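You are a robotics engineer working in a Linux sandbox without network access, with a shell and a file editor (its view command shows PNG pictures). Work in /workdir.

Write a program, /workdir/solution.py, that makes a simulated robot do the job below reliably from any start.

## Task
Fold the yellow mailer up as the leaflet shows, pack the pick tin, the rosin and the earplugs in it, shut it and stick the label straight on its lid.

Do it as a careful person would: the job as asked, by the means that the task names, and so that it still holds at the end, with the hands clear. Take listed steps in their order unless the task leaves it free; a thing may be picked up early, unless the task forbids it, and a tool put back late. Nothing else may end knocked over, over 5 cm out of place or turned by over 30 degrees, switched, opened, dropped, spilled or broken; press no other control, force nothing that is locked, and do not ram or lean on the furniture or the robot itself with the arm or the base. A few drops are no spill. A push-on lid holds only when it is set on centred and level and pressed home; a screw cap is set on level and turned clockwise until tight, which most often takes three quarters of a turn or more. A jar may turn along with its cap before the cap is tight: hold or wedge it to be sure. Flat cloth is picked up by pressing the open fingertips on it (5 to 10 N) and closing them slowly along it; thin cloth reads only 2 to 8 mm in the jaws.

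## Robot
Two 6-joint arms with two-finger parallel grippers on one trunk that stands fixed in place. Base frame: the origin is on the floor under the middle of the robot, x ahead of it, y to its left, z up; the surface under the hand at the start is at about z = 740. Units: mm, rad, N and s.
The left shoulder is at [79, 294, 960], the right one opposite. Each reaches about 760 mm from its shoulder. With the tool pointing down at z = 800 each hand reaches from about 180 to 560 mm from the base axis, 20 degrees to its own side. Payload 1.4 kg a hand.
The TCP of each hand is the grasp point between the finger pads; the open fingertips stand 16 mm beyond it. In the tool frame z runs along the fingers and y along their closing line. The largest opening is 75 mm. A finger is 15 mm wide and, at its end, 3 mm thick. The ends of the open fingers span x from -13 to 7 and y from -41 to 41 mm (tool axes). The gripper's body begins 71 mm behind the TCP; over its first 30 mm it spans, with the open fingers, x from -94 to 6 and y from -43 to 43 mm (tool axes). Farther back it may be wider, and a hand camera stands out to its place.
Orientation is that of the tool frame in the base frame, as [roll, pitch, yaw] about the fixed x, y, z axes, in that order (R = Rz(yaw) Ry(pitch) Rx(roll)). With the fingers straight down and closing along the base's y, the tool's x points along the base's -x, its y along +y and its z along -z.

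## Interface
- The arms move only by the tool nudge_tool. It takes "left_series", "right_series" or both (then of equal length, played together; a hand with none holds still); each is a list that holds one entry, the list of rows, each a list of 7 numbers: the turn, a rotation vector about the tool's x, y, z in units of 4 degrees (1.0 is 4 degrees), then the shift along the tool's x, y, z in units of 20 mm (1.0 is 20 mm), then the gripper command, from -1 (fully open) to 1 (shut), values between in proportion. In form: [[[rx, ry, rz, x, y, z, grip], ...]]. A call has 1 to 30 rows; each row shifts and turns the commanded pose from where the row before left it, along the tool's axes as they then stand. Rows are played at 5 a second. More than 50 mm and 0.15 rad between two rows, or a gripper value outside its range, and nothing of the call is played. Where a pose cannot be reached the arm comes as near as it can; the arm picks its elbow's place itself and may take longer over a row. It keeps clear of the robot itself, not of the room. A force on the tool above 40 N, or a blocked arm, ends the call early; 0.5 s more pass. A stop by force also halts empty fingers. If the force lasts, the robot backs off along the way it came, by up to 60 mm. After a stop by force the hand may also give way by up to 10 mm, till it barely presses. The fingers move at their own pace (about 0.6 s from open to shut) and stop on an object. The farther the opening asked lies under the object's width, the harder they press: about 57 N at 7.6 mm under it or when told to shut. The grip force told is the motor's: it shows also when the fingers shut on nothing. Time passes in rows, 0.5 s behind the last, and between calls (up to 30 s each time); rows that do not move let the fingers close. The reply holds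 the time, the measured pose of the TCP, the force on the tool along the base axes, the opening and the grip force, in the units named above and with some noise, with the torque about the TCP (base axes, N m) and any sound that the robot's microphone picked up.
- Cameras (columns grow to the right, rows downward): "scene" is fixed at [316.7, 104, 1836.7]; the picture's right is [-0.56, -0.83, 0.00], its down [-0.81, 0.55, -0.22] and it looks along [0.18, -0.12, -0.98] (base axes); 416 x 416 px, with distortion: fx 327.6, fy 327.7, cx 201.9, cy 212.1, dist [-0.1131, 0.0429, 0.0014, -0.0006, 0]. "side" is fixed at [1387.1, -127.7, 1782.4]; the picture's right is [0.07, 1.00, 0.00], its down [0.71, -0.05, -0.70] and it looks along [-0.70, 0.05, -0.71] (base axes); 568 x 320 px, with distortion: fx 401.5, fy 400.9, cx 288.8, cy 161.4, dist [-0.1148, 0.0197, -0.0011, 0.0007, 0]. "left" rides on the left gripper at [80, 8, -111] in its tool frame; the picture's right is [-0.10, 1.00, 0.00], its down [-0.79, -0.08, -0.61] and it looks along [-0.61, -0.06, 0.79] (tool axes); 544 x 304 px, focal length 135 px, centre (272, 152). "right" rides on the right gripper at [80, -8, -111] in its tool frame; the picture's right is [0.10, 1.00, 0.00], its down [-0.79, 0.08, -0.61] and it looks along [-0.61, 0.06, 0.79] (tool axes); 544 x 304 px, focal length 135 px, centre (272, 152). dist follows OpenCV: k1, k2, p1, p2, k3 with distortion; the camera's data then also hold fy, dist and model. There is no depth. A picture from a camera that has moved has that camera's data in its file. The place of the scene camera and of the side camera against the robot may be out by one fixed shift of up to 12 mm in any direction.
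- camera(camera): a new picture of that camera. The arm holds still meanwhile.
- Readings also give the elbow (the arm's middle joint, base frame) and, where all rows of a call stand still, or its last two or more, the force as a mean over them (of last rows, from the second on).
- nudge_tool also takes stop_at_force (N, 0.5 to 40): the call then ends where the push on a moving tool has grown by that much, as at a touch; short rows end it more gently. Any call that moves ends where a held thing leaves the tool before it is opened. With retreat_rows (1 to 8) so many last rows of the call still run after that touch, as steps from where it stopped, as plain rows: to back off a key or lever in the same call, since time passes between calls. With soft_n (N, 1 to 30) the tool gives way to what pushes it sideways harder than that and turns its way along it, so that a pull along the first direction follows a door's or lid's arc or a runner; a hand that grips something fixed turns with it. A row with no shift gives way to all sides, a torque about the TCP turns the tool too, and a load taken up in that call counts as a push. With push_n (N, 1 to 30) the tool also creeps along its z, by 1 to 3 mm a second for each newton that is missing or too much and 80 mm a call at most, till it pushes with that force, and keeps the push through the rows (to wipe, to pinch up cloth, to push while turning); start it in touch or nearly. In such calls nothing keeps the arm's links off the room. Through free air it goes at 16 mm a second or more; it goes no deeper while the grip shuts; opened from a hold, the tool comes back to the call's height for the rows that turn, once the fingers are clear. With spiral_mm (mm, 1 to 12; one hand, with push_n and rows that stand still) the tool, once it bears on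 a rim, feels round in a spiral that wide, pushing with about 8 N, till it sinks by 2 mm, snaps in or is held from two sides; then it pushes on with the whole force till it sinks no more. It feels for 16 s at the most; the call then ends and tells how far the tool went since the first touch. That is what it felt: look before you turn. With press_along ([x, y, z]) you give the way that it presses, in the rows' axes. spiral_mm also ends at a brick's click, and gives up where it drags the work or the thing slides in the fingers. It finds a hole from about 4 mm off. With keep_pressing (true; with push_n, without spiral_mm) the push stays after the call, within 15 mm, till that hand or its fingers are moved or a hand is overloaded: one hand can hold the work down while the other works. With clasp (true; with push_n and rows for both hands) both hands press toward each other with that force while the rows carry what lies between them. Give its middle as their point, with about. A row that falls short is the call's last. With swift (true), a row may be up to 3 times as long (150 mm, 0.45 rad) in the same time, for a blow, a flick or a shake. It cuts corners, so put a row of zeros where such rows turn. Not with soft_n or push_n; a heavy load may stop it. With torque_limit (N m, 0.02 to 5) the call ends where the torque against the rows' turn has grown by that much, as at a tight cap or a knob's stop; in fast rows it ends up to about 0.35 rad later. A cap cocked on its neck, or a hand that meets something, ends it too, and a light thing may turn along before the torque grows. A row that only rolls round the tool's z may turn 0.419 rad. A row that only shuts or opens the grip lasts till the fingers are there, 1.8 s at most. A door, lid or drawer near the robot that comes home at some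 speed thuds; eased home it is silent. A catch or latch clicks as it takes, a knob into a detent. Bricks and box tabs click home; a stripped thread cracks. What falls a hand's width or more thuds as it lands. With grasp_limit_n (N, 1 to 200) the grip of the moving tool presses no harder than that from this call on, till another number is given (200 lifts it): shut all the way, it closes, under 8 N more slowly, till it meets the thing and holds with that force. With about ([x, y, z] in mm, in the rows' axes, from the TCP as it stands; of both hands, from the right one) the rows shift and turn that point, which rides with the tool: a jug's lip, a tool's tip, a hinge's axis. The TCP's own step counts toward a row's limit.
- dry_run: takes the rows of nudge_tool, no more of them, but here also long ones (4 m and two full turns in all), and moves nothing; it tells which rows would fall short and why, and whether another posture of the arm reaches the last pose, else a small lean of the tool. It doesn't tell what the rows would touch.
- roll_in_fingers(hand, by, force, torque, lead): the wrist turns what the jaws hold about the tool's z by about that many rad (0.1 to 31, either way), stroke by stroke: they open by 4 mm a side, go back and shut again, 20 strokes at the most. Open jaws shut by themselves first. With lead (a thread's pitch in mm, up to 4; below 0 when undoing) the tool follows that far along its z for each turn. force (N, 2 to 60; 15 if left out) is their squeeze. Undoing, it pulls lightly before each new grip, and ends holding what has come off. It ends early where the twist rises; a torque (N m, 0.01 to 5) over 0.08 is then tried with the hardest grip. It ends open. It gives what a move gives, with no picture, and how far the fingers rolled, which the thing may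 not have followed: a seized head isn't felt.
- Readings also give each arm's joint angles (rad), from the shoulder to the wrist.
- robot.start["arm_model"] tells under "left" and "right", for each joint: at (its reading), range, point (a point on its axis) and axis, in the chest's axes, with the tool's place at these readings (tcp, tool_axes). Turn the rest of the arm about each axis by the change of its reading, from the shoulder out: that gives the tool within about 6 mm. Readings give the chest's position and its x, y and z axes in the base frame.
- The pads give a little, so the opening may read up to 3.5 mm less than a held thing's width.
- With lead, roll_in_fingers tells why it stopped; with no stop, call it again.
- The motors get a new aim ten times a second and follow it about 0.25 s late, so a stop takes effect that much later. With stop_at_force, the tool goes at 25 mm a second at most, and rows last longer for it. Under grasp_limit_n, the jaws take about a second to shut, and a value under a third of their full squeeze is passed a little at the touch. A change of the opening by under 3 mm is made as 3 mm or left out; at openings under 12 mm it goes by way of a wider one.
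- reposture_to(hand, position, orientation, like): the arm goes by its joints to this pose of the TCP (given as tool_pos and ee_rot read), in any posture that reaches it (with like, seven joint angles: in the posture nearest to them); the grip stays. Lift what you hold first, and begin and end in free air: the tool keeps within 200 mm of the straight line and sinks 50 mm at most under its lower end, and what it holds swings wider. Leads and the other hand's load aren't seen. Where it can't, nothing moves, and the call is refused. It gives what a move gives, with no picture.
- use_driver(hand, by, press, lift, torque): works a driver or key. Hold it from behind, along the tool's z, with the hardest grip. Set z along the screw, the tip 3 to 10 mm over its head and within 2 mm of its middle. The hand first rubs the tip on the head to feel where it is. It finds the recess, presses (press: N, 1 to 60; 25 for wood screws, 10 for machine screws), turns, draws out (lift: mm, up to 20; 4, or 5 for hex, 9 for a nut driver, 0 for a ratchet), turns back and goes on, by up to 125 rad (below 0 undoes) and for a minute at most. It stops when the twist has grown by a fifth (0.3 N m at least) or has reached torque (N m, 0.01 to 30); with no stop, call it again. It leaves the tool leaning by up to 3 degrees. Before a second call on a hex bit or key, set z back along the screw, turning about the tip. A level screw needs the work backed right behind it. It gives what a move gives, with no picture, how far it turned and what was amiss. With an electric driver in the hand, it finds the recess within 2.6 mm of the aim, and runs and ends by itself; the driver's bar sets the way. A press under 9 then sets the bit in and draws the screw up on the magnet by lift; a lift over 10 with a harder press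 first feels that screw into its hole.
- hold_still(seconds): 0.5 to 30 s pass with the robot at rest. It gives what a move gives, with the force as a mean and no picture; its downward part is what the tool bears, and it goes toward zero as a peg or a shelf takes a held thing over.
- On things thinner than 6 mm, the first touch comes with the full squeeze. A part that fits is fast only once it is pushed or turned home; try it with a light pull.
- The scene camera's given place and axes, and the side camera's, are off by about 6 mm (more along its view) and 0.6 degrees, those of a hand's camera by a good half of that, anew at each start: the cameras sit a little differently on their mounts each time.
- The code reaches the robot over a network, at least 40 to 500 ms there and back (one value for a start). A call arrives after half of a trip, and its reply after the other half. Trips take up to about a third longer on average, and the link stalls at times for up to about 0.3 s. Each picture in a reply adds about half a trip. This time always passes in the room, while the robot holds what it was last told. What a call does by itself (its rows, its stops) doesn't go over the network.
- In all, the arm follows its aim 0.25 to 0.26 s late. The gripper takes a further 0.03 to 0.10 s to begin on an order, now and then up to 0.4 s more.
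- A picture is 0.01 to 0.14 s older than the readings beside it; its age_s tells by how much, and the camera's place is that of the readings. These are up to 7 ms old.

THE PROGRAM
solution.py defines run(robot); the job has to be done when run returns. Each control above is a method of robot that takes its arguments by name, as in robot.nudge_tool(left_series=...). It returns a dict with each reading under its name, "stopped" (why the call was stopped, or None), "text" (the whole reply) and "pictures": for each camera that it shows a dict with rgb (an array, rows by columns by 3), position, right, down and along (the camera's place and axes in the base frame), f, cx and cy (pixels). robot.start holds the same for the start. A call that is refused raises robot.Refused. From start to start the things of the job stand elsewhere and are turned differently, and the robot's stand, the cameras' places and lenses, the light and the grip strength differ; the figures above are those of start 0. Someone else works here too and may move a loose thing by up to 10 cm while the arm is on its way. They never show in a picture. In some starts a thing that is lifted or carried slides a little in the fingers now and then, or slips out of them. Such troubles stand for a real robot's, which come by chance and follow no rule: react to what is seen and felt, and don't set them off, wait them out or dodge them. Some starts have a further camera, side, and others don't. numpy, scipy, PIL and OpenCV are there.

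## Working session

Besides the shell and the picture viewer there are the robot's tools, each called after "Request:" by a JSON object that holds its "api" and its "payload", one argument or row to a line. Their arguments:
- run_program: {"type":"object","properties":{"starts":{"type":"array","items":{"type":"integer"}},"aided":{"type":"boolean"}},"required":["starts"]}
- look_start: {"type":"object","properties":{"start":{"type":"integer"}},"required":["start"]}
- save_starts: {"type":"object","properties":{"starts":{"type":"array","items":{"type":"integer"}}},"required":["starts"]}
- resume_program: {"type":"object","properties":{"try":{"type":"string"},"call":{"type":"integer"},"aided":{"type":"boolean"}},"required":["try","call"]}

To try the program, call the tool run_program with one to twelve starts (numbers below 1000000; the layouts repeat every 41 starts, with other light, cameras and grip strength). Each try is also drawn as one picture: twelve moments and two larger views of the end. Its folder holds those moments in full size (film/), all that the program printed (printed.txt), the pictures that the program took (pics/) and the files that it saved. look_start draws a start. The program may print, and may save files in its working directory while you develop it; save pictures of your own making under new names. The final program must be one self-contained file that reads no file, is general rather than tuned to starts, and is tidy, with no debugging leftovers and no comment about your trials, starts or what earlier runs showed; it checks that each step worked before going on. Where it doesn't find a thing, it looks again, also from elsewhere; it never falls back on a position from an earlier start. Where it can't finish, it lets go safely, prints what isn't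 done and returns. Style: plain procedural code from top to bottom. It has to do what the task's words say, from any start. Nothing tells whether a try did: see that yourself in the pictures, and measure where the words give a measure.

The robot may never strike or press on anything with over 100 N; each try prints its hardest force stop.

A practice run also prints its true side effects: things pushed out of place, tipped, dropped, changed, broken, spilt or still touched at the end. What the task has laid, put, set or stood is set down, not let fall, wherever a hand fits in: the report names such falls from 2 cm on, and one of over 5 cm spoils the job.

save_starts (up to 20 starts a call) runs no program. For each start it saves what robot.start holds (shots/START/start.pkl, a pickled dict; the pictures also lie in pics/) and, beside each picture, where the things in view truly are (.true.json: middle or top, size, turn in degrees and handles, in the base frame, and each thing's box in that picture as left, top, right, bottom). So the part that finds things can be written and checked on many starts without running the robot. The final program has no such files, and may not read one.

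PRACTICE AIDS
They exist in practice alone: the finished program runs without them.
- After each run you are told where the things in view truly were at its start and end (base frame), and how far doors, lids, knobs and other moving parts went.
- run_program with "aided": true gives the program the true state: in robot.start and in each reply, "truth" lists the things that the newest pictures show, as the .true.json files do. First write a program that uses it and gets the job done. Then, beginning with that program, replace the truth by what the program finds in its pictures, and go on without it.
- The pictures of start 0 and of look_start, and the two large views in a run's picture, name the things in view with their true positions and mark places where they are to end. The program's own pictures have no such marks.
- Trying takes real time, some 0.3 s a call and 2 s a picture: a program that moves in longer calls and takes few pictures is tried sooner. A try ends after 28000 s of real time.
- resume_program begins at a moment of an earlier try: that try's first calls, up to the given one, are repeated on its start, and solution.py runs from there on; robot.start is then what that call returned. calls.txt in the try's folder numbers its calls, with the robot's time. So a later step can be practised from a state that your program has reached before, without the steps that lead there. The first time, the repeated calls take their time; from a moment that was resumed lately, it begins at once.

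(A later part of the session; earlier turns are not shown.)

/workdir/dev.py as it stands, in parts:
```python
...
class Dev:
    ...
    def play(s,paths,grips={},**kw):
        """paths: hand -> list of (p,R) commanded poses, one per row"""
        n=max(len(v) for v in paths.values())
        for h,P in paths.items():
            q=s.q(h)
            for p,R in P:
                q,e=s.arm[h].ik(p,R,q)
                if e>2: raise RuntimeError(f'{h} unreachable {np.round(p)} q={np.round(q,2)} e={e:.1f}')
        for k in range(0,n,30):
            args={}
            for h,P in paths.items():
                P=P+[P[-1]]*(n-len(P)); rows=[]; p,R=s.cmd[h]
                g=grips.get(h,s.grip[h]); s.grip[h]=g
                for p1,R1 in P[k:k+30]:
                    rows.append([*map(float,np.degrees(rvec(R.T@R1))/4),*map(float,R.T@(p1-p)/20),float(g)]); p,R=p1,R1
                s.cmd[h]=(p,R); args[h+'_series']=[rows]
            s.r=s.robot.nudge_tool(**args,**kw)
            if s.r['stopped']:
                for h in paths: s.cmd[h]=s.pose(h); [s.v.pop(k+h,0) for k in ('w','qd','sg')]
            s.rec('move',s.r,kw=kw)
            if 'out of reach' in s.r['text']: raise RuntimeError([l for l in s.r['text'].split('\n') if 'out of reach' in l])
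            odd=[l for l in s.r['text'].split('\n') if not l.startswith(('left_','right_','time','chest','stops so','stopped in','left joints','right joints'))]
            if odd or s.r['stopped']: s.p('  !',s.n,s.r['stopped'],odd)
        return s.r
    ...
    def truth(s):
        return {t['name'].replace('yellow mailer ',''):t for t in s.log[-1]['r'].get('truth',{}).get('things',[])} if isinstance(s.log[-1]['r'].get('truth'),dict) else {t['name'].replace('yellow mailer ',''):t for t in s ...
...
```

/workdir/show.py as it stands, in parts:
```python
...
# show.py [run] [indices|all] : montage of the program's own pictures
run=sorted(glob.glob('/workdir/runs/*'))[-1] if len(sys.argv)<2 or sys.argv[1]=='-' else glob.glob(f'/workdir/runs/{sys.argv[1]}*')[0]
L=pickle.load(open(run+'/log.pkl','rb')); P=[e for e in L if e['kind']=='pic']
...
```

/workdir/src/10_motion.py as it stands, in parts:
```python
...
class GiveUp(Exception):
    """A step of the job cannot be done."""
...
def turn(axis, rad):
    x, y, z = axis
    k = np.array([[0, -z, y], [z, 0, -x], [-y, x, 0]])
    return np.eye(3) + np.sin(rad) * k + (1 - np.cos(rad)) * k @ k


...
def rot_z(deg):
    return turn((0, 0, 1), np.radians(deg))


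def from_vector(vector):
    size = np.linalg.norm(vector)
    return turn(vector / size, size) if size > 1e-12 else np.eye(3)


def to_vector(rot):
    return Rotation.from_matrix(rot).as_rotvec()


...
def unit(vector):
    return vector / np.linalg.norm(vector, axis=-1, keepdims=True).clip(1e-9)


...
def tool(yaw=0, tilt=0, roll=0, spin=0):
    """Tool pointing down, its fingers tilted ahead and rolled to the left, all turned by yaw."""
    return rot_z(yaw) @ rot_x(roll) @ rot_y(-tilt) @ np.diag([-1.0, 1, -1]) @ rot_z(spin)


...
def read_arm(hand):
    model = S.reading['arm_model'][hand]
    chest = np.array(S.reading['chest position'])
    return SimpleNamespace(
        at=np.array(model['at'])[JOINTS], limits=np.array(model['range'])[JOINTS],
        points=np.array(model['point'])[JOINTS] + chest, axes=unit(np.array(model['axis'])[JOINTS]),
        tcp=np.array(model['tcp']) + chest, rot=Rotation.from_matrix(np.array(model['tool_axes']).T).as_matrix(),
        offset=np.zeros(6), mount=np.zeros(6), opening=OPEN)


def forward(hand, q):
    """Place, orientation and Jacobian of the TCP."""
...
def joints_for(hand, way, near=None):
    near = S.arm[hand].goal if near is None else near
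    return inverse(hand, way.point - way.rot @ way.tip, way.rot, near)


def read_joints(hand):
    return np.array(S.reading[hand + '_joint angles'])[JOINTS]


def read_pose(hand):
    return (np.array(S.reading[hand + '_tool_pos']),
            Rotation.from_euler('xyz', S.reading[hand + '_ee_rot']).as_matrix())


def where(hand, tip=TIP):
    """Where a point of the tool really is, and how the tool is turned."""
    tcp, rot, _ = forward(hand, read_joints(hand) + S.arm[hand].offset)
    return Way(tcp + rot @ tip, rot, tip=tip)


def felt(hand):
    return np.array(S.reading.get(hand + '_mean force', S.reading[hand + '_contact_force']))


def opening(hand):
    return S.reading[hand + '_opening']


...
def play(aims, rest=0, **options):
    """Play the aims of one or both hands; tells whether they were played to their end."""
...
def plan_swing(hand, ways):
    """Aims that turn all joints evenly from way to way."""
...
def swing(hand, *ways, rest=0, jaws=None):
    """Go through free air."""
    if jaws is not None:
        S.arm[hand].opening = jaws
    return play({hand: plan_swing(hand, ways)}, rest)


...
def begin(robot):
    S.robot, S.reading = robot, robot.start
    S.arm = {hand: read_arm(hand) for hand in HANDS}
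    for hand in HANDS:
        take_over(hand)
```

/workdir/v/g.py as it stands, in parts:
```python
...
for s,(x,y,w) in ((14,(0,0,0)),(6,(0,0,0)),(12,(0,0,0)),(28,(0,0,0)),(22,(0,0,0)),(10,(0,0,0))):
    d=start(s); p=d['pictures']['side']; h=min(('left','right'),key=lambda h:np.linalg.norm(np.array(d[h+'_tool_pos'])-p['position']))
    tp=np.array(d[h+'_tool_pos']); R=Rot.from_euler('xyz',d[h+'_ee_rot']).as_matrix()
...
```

View /workdir/v/m.png

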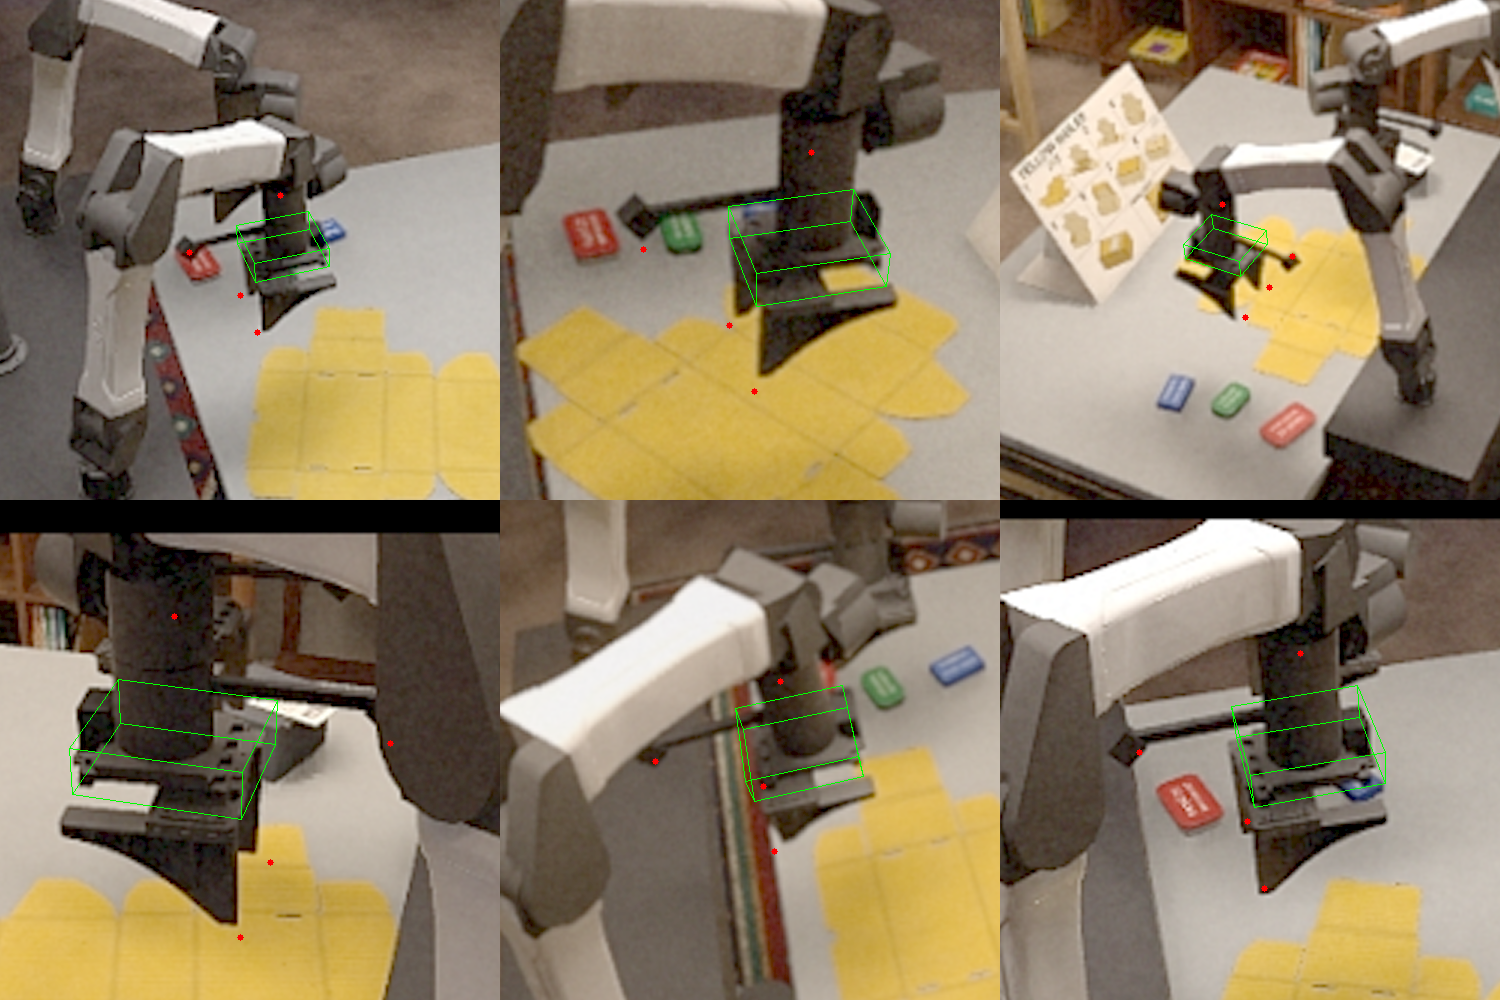

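```bash
cd /workdir; cat > src/20_vision.py <<'E'


# ---------------------------------------------------------------- the mailer
# Its frame: origin on the table under the middle of the bottom, x toward the lid, y to the left.

CARD = 3.0
DEPTH, WIDTH, HEIGHT = 59.0, 103.4, 74.0    # from the middle to the bottom's creases; height of a wall
LID = 115.6                                 # from the lid's crease to that of the tuck flap

Panel = namedtuple('Panel', 'parent crease outward outline')


def cut_blank():
    """The panels of the flat blank, each after the one that it hangs on."""
    def mirrored(half):
        return half + [(x, -y) for x, y in reversed(half)]

    panels = {
        'bottom': Panel(None, None, None, mirrored([(-DEPTH, WIDTH), (DEPTH, WIDTH)])),
        'front': Panel('bottom', (-DEPTH, 0), (-1, 0), mirrored([(-132.5, 11), (-132.5, 100), (-DEPTH, 100)])),
        'back': Panel('bottom', (DEPTH, 0), (1, 0), mirrored([(DEPTH, 100), (132.7, 100)])),
        'lid': Panel('back', (132.7, 0), (1, 0), mirrored([(132.7, 92), (248.3, 92)])),
        'tuck': Panel('lid', (248.3, 0), (1, 0), mirrored([(248.3, 87), (296, 87), (310, 81), (315, 68)]))}
    ear = [(62, 100), (62, 151), (66, 155), (115, 155), (128.5, 131), (131, 100)]
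    wing = [(137, 92), (139.5, 108), (149, 125), (165, 142), (184, 156), (219, 156), (241, 92)]
    for hand, side in SIDE.items():
        for name, parent, outline in (
                ('front ear', 'front', [(-x, y) for x, y in ear]), ('back ear', 'back', ear), ('wing', 'lid', wing),
                ('outer', 'bottom', [(-60, WIDTH), (-60, 177.4), (60, 177.4), (60, WIDTH)]),
                ('rim', hand + ' outer', [(-58, 177.4), (-58, 184.1), (58, 184.1), (58, 177.4)]),
                ('inner', hand + ' rim', [(-56, 184.1), (-53.5, 257), (53.5, 257), (56, 184.1)])):
            outline = [(x, side * y) for x, y in outline]
            panels[f'{hand} {name}'] = Panel(parent, (0, outline[0][1]), (0, side), outline)
    return panels


PANELS = cut_blank()
CREASES = list(PANELS)[1:]


def flat_mailer(x, y, yaw):
    return {'x': x, 'y': y, 'yaw': yaw, **dict.fromkeys(CREASES, 0.0)}


def unfold(mailer):
    """For each panel, the turn and shift that take its place in the blank to its place in the room."""
    frames = {'bottom': (rot_z(mailer['yaw']), vec(mailer['x'], mailer['y'], TABLE + CARD / 2))}
    for name in CREASES:
        panel = PANELS[name]
        rot, shift = frames[panel.parent]
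        bend = turn((panel.outward[1], -panel.outward[0], 0), np.radians(mailer[name]))
        pivot = vec(*panel.crease, 0)
        frames[name] = rot @ bend, shift + rot @ (pivot - bend @ pivot)
    return frames


def on_panel(name, x, y, z=0, mailer=None):
    """The place in the room of a point of the blank; z is its height over the card's middle."""
    rot, shift = unfold(mailer or S.mailer)[name]
    return shift + rot @ (x, y, z)


def edge_samples():
    """Points along the panels' edges: panel number, place in the blank, direction out of the panel."""
    numbers, points, normals = [], [], []
    for number, panel in enumerate(PANELS.values()):
        corners = np.array(panel.outline, float)
        for start, end in zip(corners, np.roll(corners, -1, axis=0)):
            length = np.linalg.norm(end - start)
            normal = vec(end[1] - start[1], start[0] - end[0]) / length
            normal *= np.sign(normal @ (start - corners.mean(axis=0)))
            count = int(length / 6) if length > 12 and abs(start[0] + 132.5) + abs(length - 22) > 1 else 0
            for share in (np.arange(count) + 0.5) / max(count, 1):
                numbers.append(number)
                points.append([*(start + share * (end - start)), 0])
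                normals.append([*normal, 0])
    return np.array(numbers), np.array(points), np.array(normals)


EDGE_PANEL, EDGE_POINT, EDGE_NORMAL = edge_samples()


def placed(mailer, numbers, points):
    rots, shifts = map(np.array, zip(*unfold(mailer).values()))
    return np.einsum('nij,nj->ni', rots[numbers], points) + shifts[numbers]


def card_hits(mailer, origin, targets):
    """For rays from origin through the targets, the share of the way at which each panel is met."""
    hits = np.full((len(PANELS), len(targets)), np.inf)
    for number, (name, (rot, shift)) in enumerate(unfold(mailer).items()):
        start, way = (origin - shift) @ rot, (targets - origin) @ rot
        share = -start[2] / np.where(np.abs(way[:, 2]) < 1e-9, 1e-9, way[:, 2])
        corners = np.array(PANELS[name].outline, float)
        sides = np.roll(corners, -1, axis=0) - corners
        offsets = (start[:2] + share[:, None] * way[:, :2])[:, None] - corners
        cross = sides[:, 0] * offsets[..., 1] - sides[:, 1] * offsets[..., 0]
        inside = ((cross >= 0).all(axis=1) | (cross <= 0).all(axis=1)) & (share > 0)
        hits[number, inside] = share[inside]
    return hits


# ---------------------------------------------------------------- pictures

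def develop(camera, picture):
    """A picture with its camera's data and with maps of brightness and of yellow."""
    view = SimpleNamespace(camera=camera, rgb=picture['rgb'].astype(np.float32), lens=picture.get('dist'),
                           focus=vec(picture['f'], picture.get('fy', picture['f'])),
                           centre=vec(picture['cx'], picture['cy']))
    axes = np.array([picture['right'], picture['down'], picture['along']]).T
    view.place, view.axes = np.array(picture['position']), Rotation.from_matrix(axes).as_matrix()
    red, green, blue = np.moveaxis(view.rgb, 2, 0)
    view.bright, view.chroma = (red + green) / 2, (red + green) / 2 - blue
    view.yellow = (view.chroma > 0.5 * view.bright + 5) & (green > 0.6 * red) & (green < 1.1 * red)
    if camera in HANDS:
        tcp, rot = read_pose(camera)
        view.joints, view.seat = read_joints(camera), (rot.T @ (view.place - tcp), rot.T @ view.axes)
        view.place, view.axes = camera_pose(view, S.arm[camera].offset, S.arm[camera].mount)
    return view


def camera_pose(view, offset, mount):
    tcp, rot, _ = forward(view.camera, view.joints + offset)
    return tcp + rot @ (view.seat[0] + mount[:3]), rot @ from_vector(mount[3:]) @ view.seat[1]


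def snap(camera):
    return develop(camera, S.robot.camera(camera=camera)['pictures'][camera])


def project(view, points, pose=None):
    place, axes = pose or (view.place, view.axes)
    local = (points - place) @ axes
    flat = local[..., :2] / np.maximum(local[..., 2:], 1e-3)
    if view.lens is not None:
        square = np.minimum((flat ** 2).sum(axis=-1, keepdims=True), 1.5)
        flat = flat * (1 + view.lens[0] * square + view.lens[1] * square ** 2)
    return (flat * view.focus + view.centre).clip(-5000, 5000)


def sample(image, pixels):
    return map_coordinates(image, [pixels[..., 1], pixels[..., 0]], output=np.float32, order=1, cval=np.nan)


def least_squares(residual, start, spread, scale, rounds=4):
    """Robust fit of parameters that are known to lie near zero by about spread; also gives their doubt."""
    values = start
    for _ in range(rounds):
        miss = residual(values)
        slope = np.array([residual(values + step) - miss for step in np.diag(spread * 1e-3)]).T * 1e3
        weight = 1 / (1 + (miss / scale) ** 2) / scale ** 2
        normal = slope.T @ (slope * weight[:, None]) + np.eye(len(values))
        values = values - spread * np.linalg.solve(normal, slope.T @ (weight * miss) + values / spread)
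    return values, spread * np.sqrt(np.diag(np.linalg.inv(normal)))


def outline_in(view, mailer, pose=None):
    """The mailer's visible edge points: their numbers, places in the blank, pixels, outward directions
    in the picture, and whether more card lies behind them."""
    place, axes = pose or (view.place, view.axes)
    middle = placed(mailer, EDGE_PANEL, EDGE_POINT)
    out, up = (placed(mailer, EDGE_PANEL, EDGE_POINT + way) - middle for way in (EDGE_NORMAL, UP))
    along = np.cross(out, up)
    across = unit(np.cross(along, middle - place))
    across *= np.sign((across * out).sum(axis=1))[:, None]
    lift = np.sign((across * up).sum(axis=1))[:, None] * CARD / 2
    points = middle + up * lift
    pixels = project(view, points, pose)
    tangent = unit(project(view, points + along, pose) - pixels)
    normal = project(view, points + across, pose) - pixels
    normal = unit(normal - tangent * (normal * tangent).sum(axis=1)[:, None])
    distance = np.linalg.norm(points - place, axis=1)
    hidden = (card_hits(mailer, place, points) < 1 - 6 / distance).any(axis=0)
    beyond = card_hits(mailer, place, points + across * (2 + distance[:, None] / 100)).min(axis=0)
    height, width = view.bright.shape
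    keep = (~hidden & (np.abs(beyond - 1) * distance > 8) & ((points - place) @ axes[:, 2] > 20)
            & (pixels > 3).all(axis=1) & (pixels < (width - 4, height - 4)).all(axis=1))
    return EDGE_PANEL[keep], (EDGE_POINT + UP * lift)[keep], pixels[keep], normal[keep], np.isfinite(beyond[keep])


def match_outline(view, mailer, reach, pose=None):
    """Find the mailer's silhouette within reach pixels of where it is expected."""
    numbers, points, pixels, normals, backed = outline_in(view, mailer, pose)
    steps = np.arange(-reach - 2, reach + 2.1, 0.5)
    lines = pixels[:, None] + normals[:, None] * steps[:, None]
    chroma, bright = sample(view.chroma, lines), sample(view.bright, lines)
    yellow = sample(view.yellow, lines) > 0.5
    border = yellow[:, :-8] & ~yellow[:, 8:] & (bright[:, 8:] > 0.45 * bright[:, :-8])
    fall = np.nan_to_num(chroma[:, 3:-5] - chroma[:, 5:-3]).clip(0)
    best = (fall * border / (1 + (steps[4:-4] / reach) ** 2)).argmax(axis=1)
    weight = fall ** 2 * (np.abs(np.arange(fall.shape[1]) - best[:, None]) <= 2)
    shift = (weight * steps[4:-4]).sum(axis=1) / (weight.sum(axis=1) + 1e-9)
    good = ~backed & ((fall * border).max(axis=1) > 8)
    return numbers[good], points[good], (pixels + normals * shift[:, None])[good], normals[good]


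def fit_camera(view, mailer):
    """Where the camera must be for its picture to show this mailer; None if it does not."""
    def moved(change):
        return view.place + change[:3], from_vector(change[3:]) @ view.axes

    def residual(change):
        return ((project(view, points, moved(change)) - pixels) * normals).sum(axis=1)

    change = np.zeros(6)
    for reach in (20, 12, 7, 4, 2.5):
        numbers, points, pixels, normals = match_outline(view, mailer, reach, moved(change))
        if len(points) < 50:
            return None
        points = placed(mailer, numbers, points)
        change, _ = least_squares(residual, change, vec(30, 30, 30, 0.1, 0.1, 0.1), reach / 4)
    return moved(change) if np.median(np.abs(residual(change))) < 0.6 else None


def top_view(view, image, height, step):
    """An image laid out on the plane at this height: rows along x from 0, columns along y from -700."""
    x, y = np.meshgrid(np.arange(0, 900, step), np.arange(-700, 700, step), indexing='ij')
    return sample(image, project(view, np.dstack([x, y, np.full(x.shape, height)])))


def find_blank(views):
    """The rough place of the flat blank, and how well it fits there."""
    step, half = 5, 72
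    votes = sum(np.nan_to_num(top_view(view, np.where(view.yellow, 1, -1.0 * (view.bright > 60)), TABLE, step))
                for view in views)
    votes = cv2.copyMakeBorder(np.sign(votes).astype(np.float32), half, half, half, half, cv2.BORDER_CONSTANT)
    best = (-1, None)
    for yaw in range(-180, 180, 3):
        shape = np.zeros((2 * half + 1, 2 * half + 1), np.float32)
        for panel in PANELS.values():
            corners = (np.array(panel.outline) @ rot_z(yaw)[:2, :2].T)[:, ::-1] / step + half
            cv2.fillPoly(shape, [np.round(corners).astype(np.int32)], 1)
        pattern = 2 * shape - cv2.dilate(shape, np.ones((11, 11)))
        _, score, _, (column, row) = cv2.minMaxLoc(cv2.matchTemplate(votes, pattern, cv2.TM_CCORR))
        if score / np.abs(pattern).sum() > best[0]:
            best = score / np.abs(pattern).sum(), flat_mailer(row * step, column * step - 700, yaw)
    return best


def fit_arms(views, mailer):
    """Find the joints' zero errors and the cameras' seats from views of the flat blank.
    Gives the blank's place and the share of the views that agree."""
    def residual(values):
        shift, misses = vec(*values[24:26], 0), []
        for view, (place, axes) in seen:
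            own = values[:12] if view.camera == 'left' else values[12:24]
            model, facing = camera_pose(view, own[:6], own[6:])
            place, axes = middle + shift + rot_z(values[26]) @ (place - middle), rot_z(values[26]) @ axes
            misses += [place - model + 170 * (axes - facing)[:, 2], 250 * to_vector(axes @ facing.T)]
        return np.concatenate(misses)

    middle = vec(mailer['x'], mailer['y'], 0)
    seen = [(view, pose) for view in views if (pose := fit_camera(view, mailer))]
    if min(sum(view.camera == hand for view, _ in seen) for hand in HANDS) < 4:
        return mailer, 0
    own = [0.02, 0.015, 0.015, 0.03, 0.03, 0.03, 2, 2, 2, 0.007, 0.007, 0.007]
    values, spread = np.zeros(27), vec(*own, *own, 30, 30, 5)
    for scale in (20, 5, 1.5):
        values, _ = least_squares(residual, values, spread, scale, rounds=2)
    for hand, own in zip(HANDS, (values[:12], values[12:24])):
        S.arm[hand].goal = S.arm[hand].goal + own[:6] - S.arm[hand].offset
        S.arm[hand].offset, S.arm[hand].mount = own[:6], own[6:]
    agree = np.mean(np.abs(residual(values)).reshape(-1, 6).max(axis=1) < 6)
    return flat_mailer(*(vec(mailer['x'], mailer['y'], mailer['yaw']) + values[24:])), agree
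E
cat > lib.py <<'E'
import glob
for _f in sorted(glob.glob('/workdir/src/*.py')): exec(compile(open(_f).read(),_f,'exec'))
import pickle,time,sys
def offline(s=0):
    begin(SimpleNamespace(start=pickle.load(open(f'/workdir/shots/{s}/start.pkl','rb'))))
np.set_printoptions(suppress=True,precision=1,linewidth=200)
E
cat > cal3.py <<'E'
from lib import *
for run in sorted(glob.glob('runs/016_*')):
    offline(); L=pickle.load(open(run+'/log.pkl','rb')); V=[]
    tr=[x for e in L for x in e['r'].get('truth',[]) if x['name']=='yellow mailer'][0]
    for e in L:
        if e['kind']=='pic' and e['cam'] in HANDS: S.reading=e['reading']; V.append(develop(e['cam'],e['r']['pictures'][e['cam']]))
    t=time.time(); sc,m=find_blank([V[0],V[20]]); t1=time.time()-t
    tr_=V[:7]+V[20:27]; m2,ag=fit_arms(tr_,m); t2=time.time()-t
    print(run[5:],tr['centre'],tr['yaw']+90,round(sc,2),[m[k] for k in('x','y','yaw')],np.array([m2[k] for k in('x','y','yaw')]),ag,round(t1,1),round(t2,1))
    for h in HANDS:
        E=[]
        for v in V:
            if v.camera!=h or any(v is w for w in tr_): continue
            v.place,v.axes=camera_pose(v,S.arm[h].offset,S.arm[h].mount); f=fit_camera(v,m2)
            if f: E.append(np.r_[f[0]-v.place+170*(f[1]-v.axes)[:,2],np.degrees(to_vector(f[1]@v.axes.T))])
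        print('   ',h,len(E),np.mean(E,0),np.std(E,0),S.arm[h].offset*100,S.arm[h].mount*[1,1,1,100,100,100])
E
python cal3.py
```

```text
016_start18 [419.0, -24.0, 741.0] -17.0 0.72 [420, -25, -12] [415.6 -32.  -18.8] 1.0 0.2 1.7
    left 13 [ 0.7  0.6 -0.  -0.1 -0.2  0.1] [0.9 1.4 0.9 0.2 0.3 0.2] [ 1.6  0.2 -0.1 -1.2 -2.3 -5.1] [ 0.6  1.1  0.3 -0.5 -0.3  0.1]
    right 13 [-0.3 -0.5  0.2  0.1  0.1  0.1] [1.2 1.7 1.  0.3 0.2 0.2] [-4.6  1.2  0.6  4.5 -1.7  6.8] [-0.  -0.2 -0.1 -0.  -0.8  0.4]
016_start22 [402.0, -88.0, 741.0] 1.0 0.85 [405, -80, 0] [400.2 -84.9   1.4] 1.0 0.2 1.6
    left 13 [-0.6  0.2 -1.   0.1  0.  -0.1] [1.  1.2 0.8 0.2 0.2 0.2] [-2.9  1.1  0.5  1.7 -3.8 -2.1] [-1.3 -0.7 -1.3 -0.2 -0.   0.2]
    right 13 [ 0.7  0.8  0.3 -0.1 -0.   0.2] [1.6 1.1 0.5 0.2 0.1 0.2] [ 0.7  0.2  1.1 -1.4  0.3  0.1] [ 2.1  1.5  0.2  0.5 -0.4 -0.2]
016_start33 [409.0, -47.0, 741.0] -10.0 0.73 [405, -45, -6] [409.1 -58.5 -11.9] 1.0 0.2 1.6
    left 13 [-0.7 -1.4 -0.1 -0.1 -0.2 -0. ] [1.3 1.3 0.9 0.2 0.1 0.2] [ 4.6 -0.3  0.3 -5.4  3.6 -3.1] [-1.2 -0.8 -0.6 -0.5 -0.6  0.3]
    right 13 [-0.2  0.1 -0.2  0.1 -0.   0. ] [1.  1.1 1.  0.2 0.3 0.2] [-3.1  0.5  0.1  3.8  2.   1.6] [ 2.2  1.1  0.3 -0.2 -0.1 -0.1]
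016_start5 [372.0, -95.0, 741.0] -7.0 0.82 [370, -100, -6] [372.  -96.   -7.2] 1.0 0.2 1.7
    left 13 [-1.2  1.4 -0.6  0.  -0.   0. ] [2.1 3.1 1.8 0.3 0.1 0.2] [-0.   1.2  0.6 -2.7  0.7 -1.1] [-0.6  1.6  0.3 -0.1 -0.4 -0.2]
    right 13 [-0.5 -0.3 -0.7 -0.2 -0.2 -0. ] [1.5 2.3 1.4 0.2 0.2 0.2] [-1.1  0.6  0.8 -1.3 -1.2 -0.5] [-1.5  2.4  2.1  0.1 -0.8 -0.4]
016_start9 [342.0, -113.0, 741.0] 17.0 0.76 [340, -135, 21] [ 350.3 -108.    17.8] 1.0 0.2 1.6
    left 13 [ 0.8 -0.5  0.2 -0.  -0.  -0. ] [0.6 1.3 1.2 0.3 0.1 0.2] [-2.5  0.3  0.4 -0.3 -1.1 -6.4] [ 1.   1.8  0.7 -0.2  0.   0.1]
    right 13 [-0.   0.3  0.2 -0.2 -0.2  0.2] [0.9 1.3 0.6 0.2 0.2 0.2] [ 0.6  0.3  0.3 -5.3 -1.4  3.6] [-2.1  1.   1.3 -0.4 -0.6  0.1]
```

```bash
cd /workdir
cat > src/30_survey.py <<'E'


# ---------------------------------------------------------------- getting one's bearings

EYE, GAZE = vec(80, 0, -111), vec(-0.61, 0, 0.79)   # a hand camera's place and axis in the tool frame


def hand_tool(hand, yaw=0, tilt=0, roll=0, spin=0):
    """The orientation for the left hand, or its mirror image for the right."""
    side = SIDE[hand]
    return tool(side * yaw, tilt, side * roll, side * spin)


def home(hand):
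    return Way(vec(260, SIDE[hand] * 330, 960), hand_tool(hand, 0, 10))


def looking_at(target, rot, distance):
    return Way(np.array(target, float), rot, tip=EYE + distance * GAZE)


def look(hand, way):
    swing(hand, way, rest=1)
    return snap(hand)


def survey():
    """Find the blank and learn from it how far each arm is from where it reads."""
    for attempt in range(4):
        play({hand: plan_swing(hand, [home(hand)]) for hand in HANDS})
        views = [snap('scene')] * (attempt > 0)
        for hand in HANDS:
            views.append(look(hand, Way(vec(330, SIDE[hand] * (170 - 30 * attempt), 960), hand_tool(hand, -25))))
            swing(hand, home(hand))
        score, mailer = find_blank(views)
        if score < 0.45:
            continue
        target, views = on_panel('bottom', 30, 0, mailer=mailer), []
        for hand in HANDS:
            for *angles, aside in ((-30, 0, 0, 0, 0), (-20, 10, 0, 70, 0), (-20, 15, -30, 90, 60), (0, 10, -45, 0, -40),
                                   (-40, 30, 0, -30, 0), (-30, 10, 0, -80, 0), (-30, -15, 0, 0, 100)):
                rot = hand_tool(hand, *angles)
                distance = (TABLE + 95 - target[2] + (rot @ (EYE - TIP))[2]) / -(rot @ GAZE)[2]
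                for nearer in (0, 50, 100, 150):
                    way = looking_at(target + (0, SIDE[hand] * (aside + nearer), 0), rot, min(distance, 330))
                    way = way._replace(point=way.point + UP * max(0, distance - 330) * -(rot @ GAZE)[2])
                    if joints_for(hand, way) is not None:
                        views.append(look(hand, way))
                        break
            swing(hand, home(hand))
        S.mailer, agree = fit_arms(views, mailer)
        if agree > 0.85:
            return
    raise GiveUp('the flat mailer was not found')
E
cat > devlib.py <<'E'
exec(open('/workdir/lib.py').read())
import traceback,os,copy
D=SimpleNamespace(n=0,log=[],truth={},t0=time.time())
class Wrap:
    def __init__(s,r): s._r=r; s.start=r.start; s.Refused=r.Refused
    def __getattr__(s,k):
        f=getattr(s._r,k)
        def g(**a):
            r=f(**a); D.n+=1
            for t in r.get('truth') or []: D.truth[t['name'].replace('yellow mailer ','')]=t
            if k=='camera':
                D.log.append(dict(n=D.n,cam=a['camera'],pic=r['pictures'][a['camera']],reading={x:y for x,y in S.reading.items() if x not in('pictures','truth','text')},truth=copy.deepcopy(D.truth),arm=copy.deepcopy(S.arm),mailer=dict(getattr(S,'mailer',{})),tag=getattr(D,'tag','')))
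            elif k!='dry_run':
                odd=[l for l in r['text'].split('\n') if l and not l.startswith(('left_','right_','time','chest','stops so','stopped in','left joints','right joints','truth'))]
                if odd or r['stopped']: P('  !',D.n,r['stopped'],odd)
            return r
        return g
def P(*a):
    print(*[np.round(x,1).tolist() if isinstance(x,(np.ndarray,float)) else x for x in a],file=D.f); D.f.flush()
def start(robot,res=None):
    D.f=open('out.txt','w')
    if res:
        run=glob.glob(f'/workdir/runs/{res[0]}*')[0]
        st,D.n,D.truth=pickle.load(open(f'{run}/mark_{res[1]}.pkl','rb')); S.__dict__.update(st); S.robot=Wrap(robot)
    else:
        begin(Wrap(robot))
        for t in robot.start.get('truth') or []: D.truth[t['name'].replace('yellow mailer ','')]=t
def mark(name):
    pickle.dump(({k:v for k,v in S.__dict__.items() if k!='robot'},D.n,D.truth),open(f'mark_{name}.pkl','wb')); P('== mark',name,'call',D.n,'t',round(S.reading['time']),'real',round(time.time()-D.t0))
NAMES={'front':'front wall','back':'back wall','lid':'','tuck':'tuck flap'}
def tname(k):
    if k in('front','back'): return k+' wall'
    if k=='lid': return 'lid'
    return k.replace('outer','outer wall').replace('inner','inner wall').replace('rim','wall top').replace('wing','lid wing')
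def T(*ks,truth=None):
    t=truth or D.truth
    return [t.get(tname(k),{}).get('now') for k in ks]
def TM():
    t=D.truth.get('yellow mailer'); return t and (t['centre'],t['yaw']+90,t.get('tilt'))
def sync(*ks):
    for k in ks or CREASES:
        v=T(k)[0]
        if v is not None: S.mailer[k]=v
def rep(h,*a,tip=TIP,ks=()): P(*a,where(h,tip).point,'F',felt(h),'o',opening(h),T(*ks))
def experiment(f,res=None):
    def run(robot):
        start(robot,res)
        try: f()
        except Exception: P(traceback.format_exc()[-900:])
        finally: pickle.dump(D.log,open('log.pkl','wb')); P('end call',D.n,'real',round(time.time()-D.t0))
    return run
E
cat > mont.py <<'E'
from lib import *
# mont.py run|- sel [overlay]
run=sorted(glob.glob('/workdir/runs/*'))[-1] if len(sys.argv)<2 or sys.argv[1]=='-' else sorted(glob.glob(f'/workdir/runs/{sys.argv[1]}*'))[0]
L=pickle.load(open(run+'/log.pkl','rb')); a=sys.argv[2] if len(sys.argv)>2 else '-6:'
sel=eval('L['+a+']') if ':' in a else [e for e in L if str(e['n']) in a.split(',')]
Ts=[]
for e in sel:
    S.reading=e['reading']; S.arm=e['arm']; v=develop(e['cam'],e['pic']); im=(255*(e['pic']['rgb']/255)**.75).astype('u1').copy()
    if len(sys.argv)>3 and e['mailer']:
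        for u in outline_in(v,e['mailer'])[2]: im[int(round(u[1])),int(round(u[0]))]=(0,0,255)
    if e['cam'] in('side','scene'):
        m=e['mailer'] or dict(x=380,y=0); u=project(v,vec(m['x']+20,m['y'],800)); k=2.2*400/v.focus[0]*np.linalg.norm(v.place-(380,0,800))/1200
        im=cv2.warpAffine(im,np.float32([[k,0,272-k*u[0]],[0,k,152-k*u[1]]]),(544,304),flags=cv2.INTER_CUBIC)
    cv2.putText(im,f"{e['n']} {e['cam']} {e['tag']}",(3,15),0,.5,(0,255,255)); Ts.append(im)
n=3 if len(Ts)>4 else min(2,len(Ts))
while len(Ts)%n: Ts.append(Ts[0]*0)
cv2.imwrite('/workdir/v/m.png',np.vstack([np.hstack(Ts[i:i+n]) for i in range(0,len(Ts),n)])[...,::-1])
E
cat > solution.py <<'E'
exec(open('/workdir/devlib.py').read())
def exp():
    survey(); P(S.mailer['x'],S.mailer['y'],S.mailer['yaw'],TM(),[S.arm[h].offset*100 for h in HANDS]); P(list(D.truth)); mark('cal')
    snap('side')
    def dry(tg):
        a={}
        for h,w in tg.items():
            p,R=S.arm[h].aim; t=w.point-w.rot@w.tip
            a[h+'_series']=[[[*(np.degrees(to_vector(R.T@w.rot))/4).tolist(),*(R.T@(t-p)/20).tolist(),-1.]]]
        return S.robot.dry_run(**a)
    for x,t in ((260,20),(200,20),(200,0),(160,0)):
        r=dry({'left':Way(vec(x,60,742),tool(0,t,0,90))}); P(x,t,{k:v for k,v in r.items() if k!='truth'})
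    r=dry({'left':Way(vec(400,60,742),tool(0,0,0,0)),'right':Way(vec(400,-40,742),tool(0,0,0,0))}); P(r['text'])
run=experiment(exp)
E
cat > o.sh <<'E'
#!/bin/bash
d=$(ls -d /workdir/runs/* | tail -1); n=$(basename $d | cut -d_ -f1); for r in /workdir/runs/${n}_*; do echo "## $(basename $r)"; cut -c1-${1:-260} $r/out.txt; done
E
chmod +x o.sh
```

```text
(no output)
```

Request:
{"api": "run_program", "payload": {
  "starts": [12],
  "aided": true
}}

```text
start 12: the program ran to its end; ended at 85 s after 44 calls; force stops 0; side effects: none; picture: runs/018_start12/film.png
truly, at the start (base frame, mm): yellow mailer middle [334.0, 1.0, 741.0], turned -89.0 degrees; pick tin middle [260.0, 361.0, 748.0], turned -108.0 degrees; yellow mailer inside top [338.0, 1.0, 743.0], turned -89.0 degrees; rosin middle [469.0, 374.0, 748.0], turned -80.0 degrees; earplugs middle [374.0, 350.0, 748.0], turned -97.0 degrees; label middle [342.0, -362.0, 815.0], turned -102.0 degrees; yellow mailer left inner wall middle [330.0, 221.0, 741.0], turned to 0.0 degrees (shut 90.0, open 0.0); yellow mailer left wall top middle [330.0, 181.0, 741.0], turned to 0.0 degrees (shut 90.0, open 0.0); yellow mailer front wall middle [238.0, -1.0, 741.0], turned to 0.0 degrees (shut 90.0, open 0.0); yellow mailer right front ear middle [241.0, -128.0, 741.0], turned to -0.0 degrees (shut 90.0, open 0.0); yellow mailer left outer wall middle [331.0, 141.0, 741.0], turned to -0.0 degrees (shut 90.0, open 0.0); yellow mailer right outer wall middle [336.0, -140.0, 741.0], turned to -0.0 degrees (shut 90.0, open 0.0); yellow mailer left back ear middle [426.0, 129.0, 741.0], turned to 0.0 degrees (shut 90.0, open 0.0); yellow mailer right wall top middle [337.0, -180.0, 741.0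], turned to 0.0 degrees (shut 90.0, open 0.0); yellow mailer back wall middle [430.0, 2.0, 741.0], turned to -0.0 degrees (shut 90.0, open 0.0); yellow mailer left front ear middle [237.0, 125.0, 741.0], turned to -0.0 degrees (shut 90.0, open 0.0)
truly, at the end (base frame, mm): yellow mailer middle [334.0, 1.0, 741.0], turned -89.0 degrees; pick tin middle [260.0, 361.0, 748.0], turned -108.0 degrees; yellow mailer inside top [338.0, 1.0, 743.0], turned -89.0 degrees; rosin middle [469.0, 374.0, 748.0], turned -80.0 degrees; earplugs middle [374.0, 350.0, 748.0], turned -97.0 degrees; label middle [342.0, -362.0, 815.0], turned -102.0 degrees; label feeder middle [379.0, -370.0, 777.0], turned -102.0 degrees; yellow mailer left inner wall middle [330.0, 221.0, 741.0], turned to 0.0 degrees (shut 90.0, open 0.0); yellow mailer right inner wall middle [338.0, -220.0, 741.0], turned to 0.0 degrees (shut 90.0, open 0.0); yellow mailer right wall top middle [337.0, -180.0, 741.0], turned to 0.0 degrees (shut 90.0, open 0.0); yellow mailer left wall top middle [330.0, 181.0, 741.0], turned to 0.0 degrees (shut 90.0, open 0.0); yellow mailer right front ear middle [241.0, -128.0, 741.0], turned to -0.0 degrees (shut 90.0, open 0.0); yellow mailer right outer wall middle [336.0, -140.0, 741.0], turned to -0.0 degrees (shut 90.0, open 0.0); yellow mailer left outer wall middle [331.0, 141.0, 741.0], turned to -0.0 degrees (shut 90.0, open 0.0); yellow mailer left front ear middle [237.0, 125.0, 741.0], turned to -0.0 degrees (shut 90.0, open 0.0); yellow mailer left back ear middle [426.0, 129.0, 741.0], turned to 0.0 degrees (shut 90.0, open 0.0)
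truly, parts that move: yellow mailer left inner wall turns from 90 (shut) to 0 (open) degrees: 0 at the start, 0 to 0 on the way, 0 at the end; yellow mailer left wall top turns from 90 (shut) to 0 (open) degrees: 0 at the start, 0 to 0 on the way, 0 at the end; yellow mailer front wall turns from 90 (shut) to 0 (open) degrees: 0 at the start, 0 to 0 on the way, 0 at the end; yellow mailer right front ear turns from 90 (shut) to 0 (open) degrees: -0 at the start, -0 to -0 on the way, -0 at the end; yellow mailer left outer wall turns from 90 (shut) to 0 (open) degrees: -0 at the start, -0 to -0 on the way, -0 at the end; yellow mailer right outer wall turns from 90 (shut) to 0 (open) degrees: -0 at the start, -0 to -0 on the way, -0 at the end; yellow mailer left back ear turns from 90 (shut) to 0 (open) degrees: 0 at the start, 0 to 0 on the way, 0 at the end; yellow mailer right wall top turns from 90 (shut) to 0 (open) degrees: 0 at the start, 0 to 0 on the way, 0 at the end
```

```bash
cd /workdir; ./o.sh 700; tail -4 $(ls -d runs/* | tail -1)/calls.txt | cut -c1-200
```

```text
## 018_start12
344.9 -2.6 0.5 ([334.0, 1.0, 741.0], 1.0, 0) [array([ 0.1,  0.1,  1. , -6.9, -2.7, -2.6]), array([-2.5,  0.4,  0.2, -2. , -1.2, -0. ])]
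['yellow mailer', 'pick tin', 'inside', 'rosin', 'earplugs', 'label', 'left inner wall', 'left wall top', 'front wall', 'right front ear', 'left outer wall', 'right outer wall', 'left back ear', 'right wall top', 'back wall', 'left front ear', 'label feeder', 'right inner wall', 'right back ear', 'left lid wing', 'lid', 'right lid wing']
== mark cal call 38 t 82 real 60
260 20 {'stopped': None, 'text': 'every row is in reach', 'every row is in reach': '', 'pictures': {}}
200 20 {'stopped': None, 'text': "left hand would fall short: row 1 (row 1: the arm would meet the robot's body; short by 141.0 mm and 0.646 rad; no clear posture reaches the last pose from here)", 'left hand would fall short': "row 1 (row 1: the arm would meet the robot's body; short by 141.0 mm and 0.646 rad; no clear posture reaches the last pose from here)", 'pictures': {}}
200 0 {'stopped': None, 'text': "left hand would fall short: row 1 (row 1: the arm would meet the robot's body; short by 112.0 mm and 0.506 rad; no clear posture reaches the last pose from here; it does with the tool turned by [0.0, 0.524, 0.0] rad about the base axes)", 'left hand would fall short': "row 1 (row 1: the arm would meet the robot's body; short by 112.0 mm and 0.506 rad; no clear posture reaches the last pose from here; it does with the tool turned by [0.0, 0.524, 0.0] rad about the base axes)", 'pictures': {}}
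160 0 {'stopped': None, 'text': "left hand would fall short: row 1 (row 1: the arm would meet the robot's body; short by 167.0 mm and 0.733 rad; no clear posture reaches the last pose from here)", 'left hand would fall short': "row 1 (row 1: the arm would meet the robot's body; short by 167.0 mm and 0.733 rad; no clear posture reaches the last pose from here)", 'pictures': {}}
left hand would fall short: row 1 (row 1: the arm would meet the other arm; short by 24.0 mm and 0.017 rad; another posture of the arm reaches the last pose)
right hand would fall short: row 1 (row 1: the arm would meet the other arm; short by 36.0 mm and 0.017 rad; another posture of the arm reaches the last pose)
end call 44 real 63
41 83.8 s dry_run
42 84.0 s dry_run
43 84.3 s dry_run
44 84.5 s dry_run
```

```bash
cd /workdir; cat >> devlib.py <<'E'
import re
def dry(tg):
    """tg: hand -> list of ways; returns first short row (0-based) or None, and reason"""
    a={}; n=max(map(len,tg.values()))
    for h,W in tg.items():
        p,R=S.arm[h].aim; rows=[]
        for w in W+[W[-1]]*(n-len(W)):
            t=w.point-w.rot@w.tip; rows.append([*(np.degrees(to_vector(R.T@w.rot))/4).tolist(),*(R.T@(t-p)/20).tolist(),1-2*S.arm[h].opening/75]); p,R=t,w.rot
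        a[h+'_series']=[rows]
    t=S.robot.dry_run(**a)['text']; m=re.findall(r'\(row (\d+): ([^;]*)',t)
    if not m: return None,''
    m=min(m,key=lambda x:int(x[0])); return int(m[0])-1,m[1]
E
cat > solution.py <<'E'
exec(open('/workdir/devlib.py').read())
def exp():
    for nm,R in (('t0 s0',tool(0)),('t0 s90',tool(0,0,0,90)),('t0 s-60',tool(0,0,0,-60)),('t20 s90',tool(0,20,0,90)),('t20 s0',tool(0,20)),('t45 s0',tool(0,45)),('r-45',tool(0,0,-45)),('y-45t30',tool(-45,30)),('t10 r-30 s90',tool(0,10,-30,90))):
        o=[]
        for y,z in ((0,742),(80,742),(160,742),(80,800),(80,860)):
            xs=np.arange(400,120,-10); k,why=dry({'left':[Way(vec(400,y,900),R)]+[Way(vec(x,y,z),R) for x in xs]})
            o.append((int(xs[k-1]) if k else k,why[-8:]))
        P(nm,o)
    for nm,Rl,Rr in (('down',(0,0,0,0),(0,0,0,0)),('l down, r roll30',(0,0,0,0),(0,0,-30,0)),('roll30 both',(0,0,-30,0),(0,0,-30,0)),('l down, r roll50',(0,0,0,0),(0,0,-50,0)),('roll45 both',(0,0,-45,0),(0,0,-45,0)),('l s90, r roll30',(0,0,0,90),(0,0,-30,0)),('l s-60, r roll30',(0,0,0,-60),(0,0,-30,0)),('y-60t25 both',(-60,25,0,0),(-60,25,0,0)),('l down, r y-90 t30',(0,0,0,0),(-90,30,0,0))):
        o=[]
        for dx in (0,100):
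            ys=np.arange(250,-40,-10); r=Way(vec(380+dx,-40,742),hand_tool('right',*Rr))
            k,why=dry({'left':[Way(vec(380,y,742),tool(*Rl)) for y in ys],'right':[r]}); o.append((int(ys[k]+40) if k else k,why[-9:]))
        P(nm,o)
run=experiment(exp,('018','cal'))
E
```

```text
(no output)
```

Request:
{"api": "resume_program", "payload": {
  "try": "018_start12",
  "call": 38
}}

```text
start 12: the program ran to its end; ended at 97 s after 63 calls; force stops 0; side effects: none; picture: runs/019_start12/film.png
truly, at the start (base frame, mm): yellow mailer middle [334.0, 1.0, 741.0], turned -89.0 degrees; pick tin middle [260.0, 361.0, 748.0], turned -108.0 degrees; yellow mailer inside top [338.0, 1.0, 743.0], turned -89.0 degrees; rosin middle [469.0, 374.0, 748.0], turned -80.0 degrees; earplugs middle [374.0, 350.0, 748.0], turned -97.0 degrees; label middle [342.0, -362.0, 815.0], turned -102.0 degrees; yellow mailer left inner wall middle [330.0, 221.0, 741.0], turned to 0.0 degrees (shut 90.0, open 0.0); yellow mailer left wall top middle [330.0, 181.0, 741.0], turned to 0.0 degrees (shut 90.0, open 0.0); yellow mailer front wall middle [238.0, -1.0, 741.0], turned to 0.0 degrees (shut 90.0, open 0.0); yellow mailer right front ear middle [241.0, -128.0, 741.0], turned to -0.0 degrees (shut 90.0, open 0.0); yellow mailer left outer wall middle [331.0, 141.0, 741.0], turned to -0.0 degrees (shut 90.0, open 0.0); yellow mailer right outer wall middle [336.0, -140.0, 741.0], turned to -0.0 degrees (shut 90.0, open 0.0); yellow mailer left back ear middle [426.0, 129.0, 741.0], turned to 0.0 degrees (shut 90.0, open 0.0); yellow mailer right wall top middle [337.0, -180.0, 741.0], turned to 0.0 degrees (shut 90.0, open 0.0); yellow mailer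 back wall middle [430.0, 2.0, 741.0], turned to -0.0 degrees (shut 90.0, open 0.0); yellow mailer left front ear middle [237.0, 125.0, 741.0], turned to -0.0 degrees (shut 90.0, open 0.0)
truly, at the end (base frame, mm): yellow mailer middle [334.0, 1.0, 741.0], turned -89.0 degrees; pick tin middle [260.0, 361.0, 748.0], turned -108.0 degrees; yellow mailer inside top [338.0, 1.0, 743.0], turned -89.0 degrees; rosin middle [469.0, 374.0, 748.0], turned -80.0 degrees; earplugs middle [374.0, 350.0, 748.0], turned -97.0 degrees; label middle [342.0, -362.0, 815.0], turned -102.0 degrees; label feeder middle [379.0, -370.0, 777.0], turned -102.0 degrees; yellow mailer left inner wall middle [330.0, 221.0, 741.0], turned to 0.0 degrees (shut 90.0, open 0.0); yellow mailer right inner wall middle [338.0, -220.0, 741.0], turned to 0.0 degrees (shut 90.0, open 0.0); yellow mailer right wall top middle [337.0, -180.0, 741.0], turned to 0.0 degrees (shut 90.0, open 0.0); yellow mailer left wall top middle [330.0, 181.0, 741.0], turned to 0.0 degrees (shut 90.0, open 0.0); yellow mailer right front ear middle [241.0, -128.0, 741.0], turned to -0.0 degrees (shut 90.0, open 0.0); yellow mailer right outer wall middle [336.0, -140.0, 741.0], turned to -0.0 degrees (shut 90.0, open 0.0); yellow mailer left outer wall middle [331.0, 141.0, 741.0], turned to -0.0 degrees (shut 90.0, open 0.0); yellow mailer left front ear middle [237.0, 125.0, 741.0], turned to -0.0 degrees (shut 90.0, open 0.0); yellow mailer left back ear middle [426.0, 129.0, 741.0], turned to 0.0 degrees (shut 90.0, open 0.0)
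truly, parts that move: yellow mailer left inner wall turns from 90 (shut) to 0 (open) degrees: 0 at the start, 0 to 0 on the way, 0 at the end; yellow mailer left wall top turns from 90 (shut) to 0 (open) degrees: 0 at the start, 0 to 0 on the way, 0 at the end; yellow mailer front wall turns from 90 (shut) to 0 (open) degrees: 0 at the start, 0 to 0 on the way, 0 at the end; yellow mailer right front ear turns from 90 (shut) to 0 (open) degrees: -0 at the start, -0 to -0 on the way, -0 at the end; yellow mailer left outer wall turns from 90 (shut) to 0 (open) degrees: -0 at the start, -0 to -0 on the way, -0 at the end; yellow mailer right outer wall turns from 90 (shut) to 0 (open) degrees: -0 at the start, -0 to -0 on the way, -0 at the end; yellow mailer left back ear turns from 90 (shut) to 0 (open) degrees: 0 at the start, 0 to 0 on the way, 0 at the end; yellow mailer right wall top turns from 90 (shut) to 0 (open) degrees: 0 at the start, 0 to 0 on the way, 0 at the end
```

```bash
cd /workdir; ./o.sh
```

```text
## 019_start12
t0 s0 [(170, "t's body"), (170, "t's body"), (170, "t's body"), (170, "t's body"), (None, '')]
t0 s90 [(220, "t's body"), (220, "t's body"), (220, "t's body"), (210, "t's body"), (None, '')]
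t0 s-60 [(220, "t's body"), (220, "t's body"), (220, "t's body"), (210, "t's body"), (150, 'houlder)')]
t20 s90 [(250, "t's body"), (250, "t's body"), (250, "t's body"), (250, "t's body"), (200, "t's body")]
t20 s0 [(300, "t's body"), (300, "t's body"), (300, "t's body"), (190, "t's body"), (170, "t's body")]
t45 s0 [(310, "t's body"), (310, "t's body"), (310, "t's body"), (330, "t's body"), (170, "t's body")]
r-45 [(260, "t's body"), (260, "t's body"), (260, "t's body"), (170, "t's body"), (170, "t's body")]
y-45t30 [(270, "t's body"), (270, "t's body"), (270, "t's body"), (250, "t's body"), (190, "t's body")]
t10 r-30 s90 [(230, "t's body"), (230, "t's body"), (230, "t's body"), (230, "t's body"), (200, "t's body")]
down [(140, 'other arm'), (80, 'other arm')]
l down, r roll30 [(40, 'other arm'), (10, 'other arm')]
roll30 both [(None, ''), (None, '')]
l down, r roll50 [(None, ''), (None, '')]
roll45 both [(None, ''), (None, '')]
l s90, r roll30 [(60, 'other arm'), (None, '')]
l s-60, r roll30 [(None, ''), (None, '')]
y-60t25 both [(70, 'other arm'), (20, 'other arm')]
l down, r y-90 t30 [(60, 'other arm'), (70, 'other arm')]
end call 101 real 71
```

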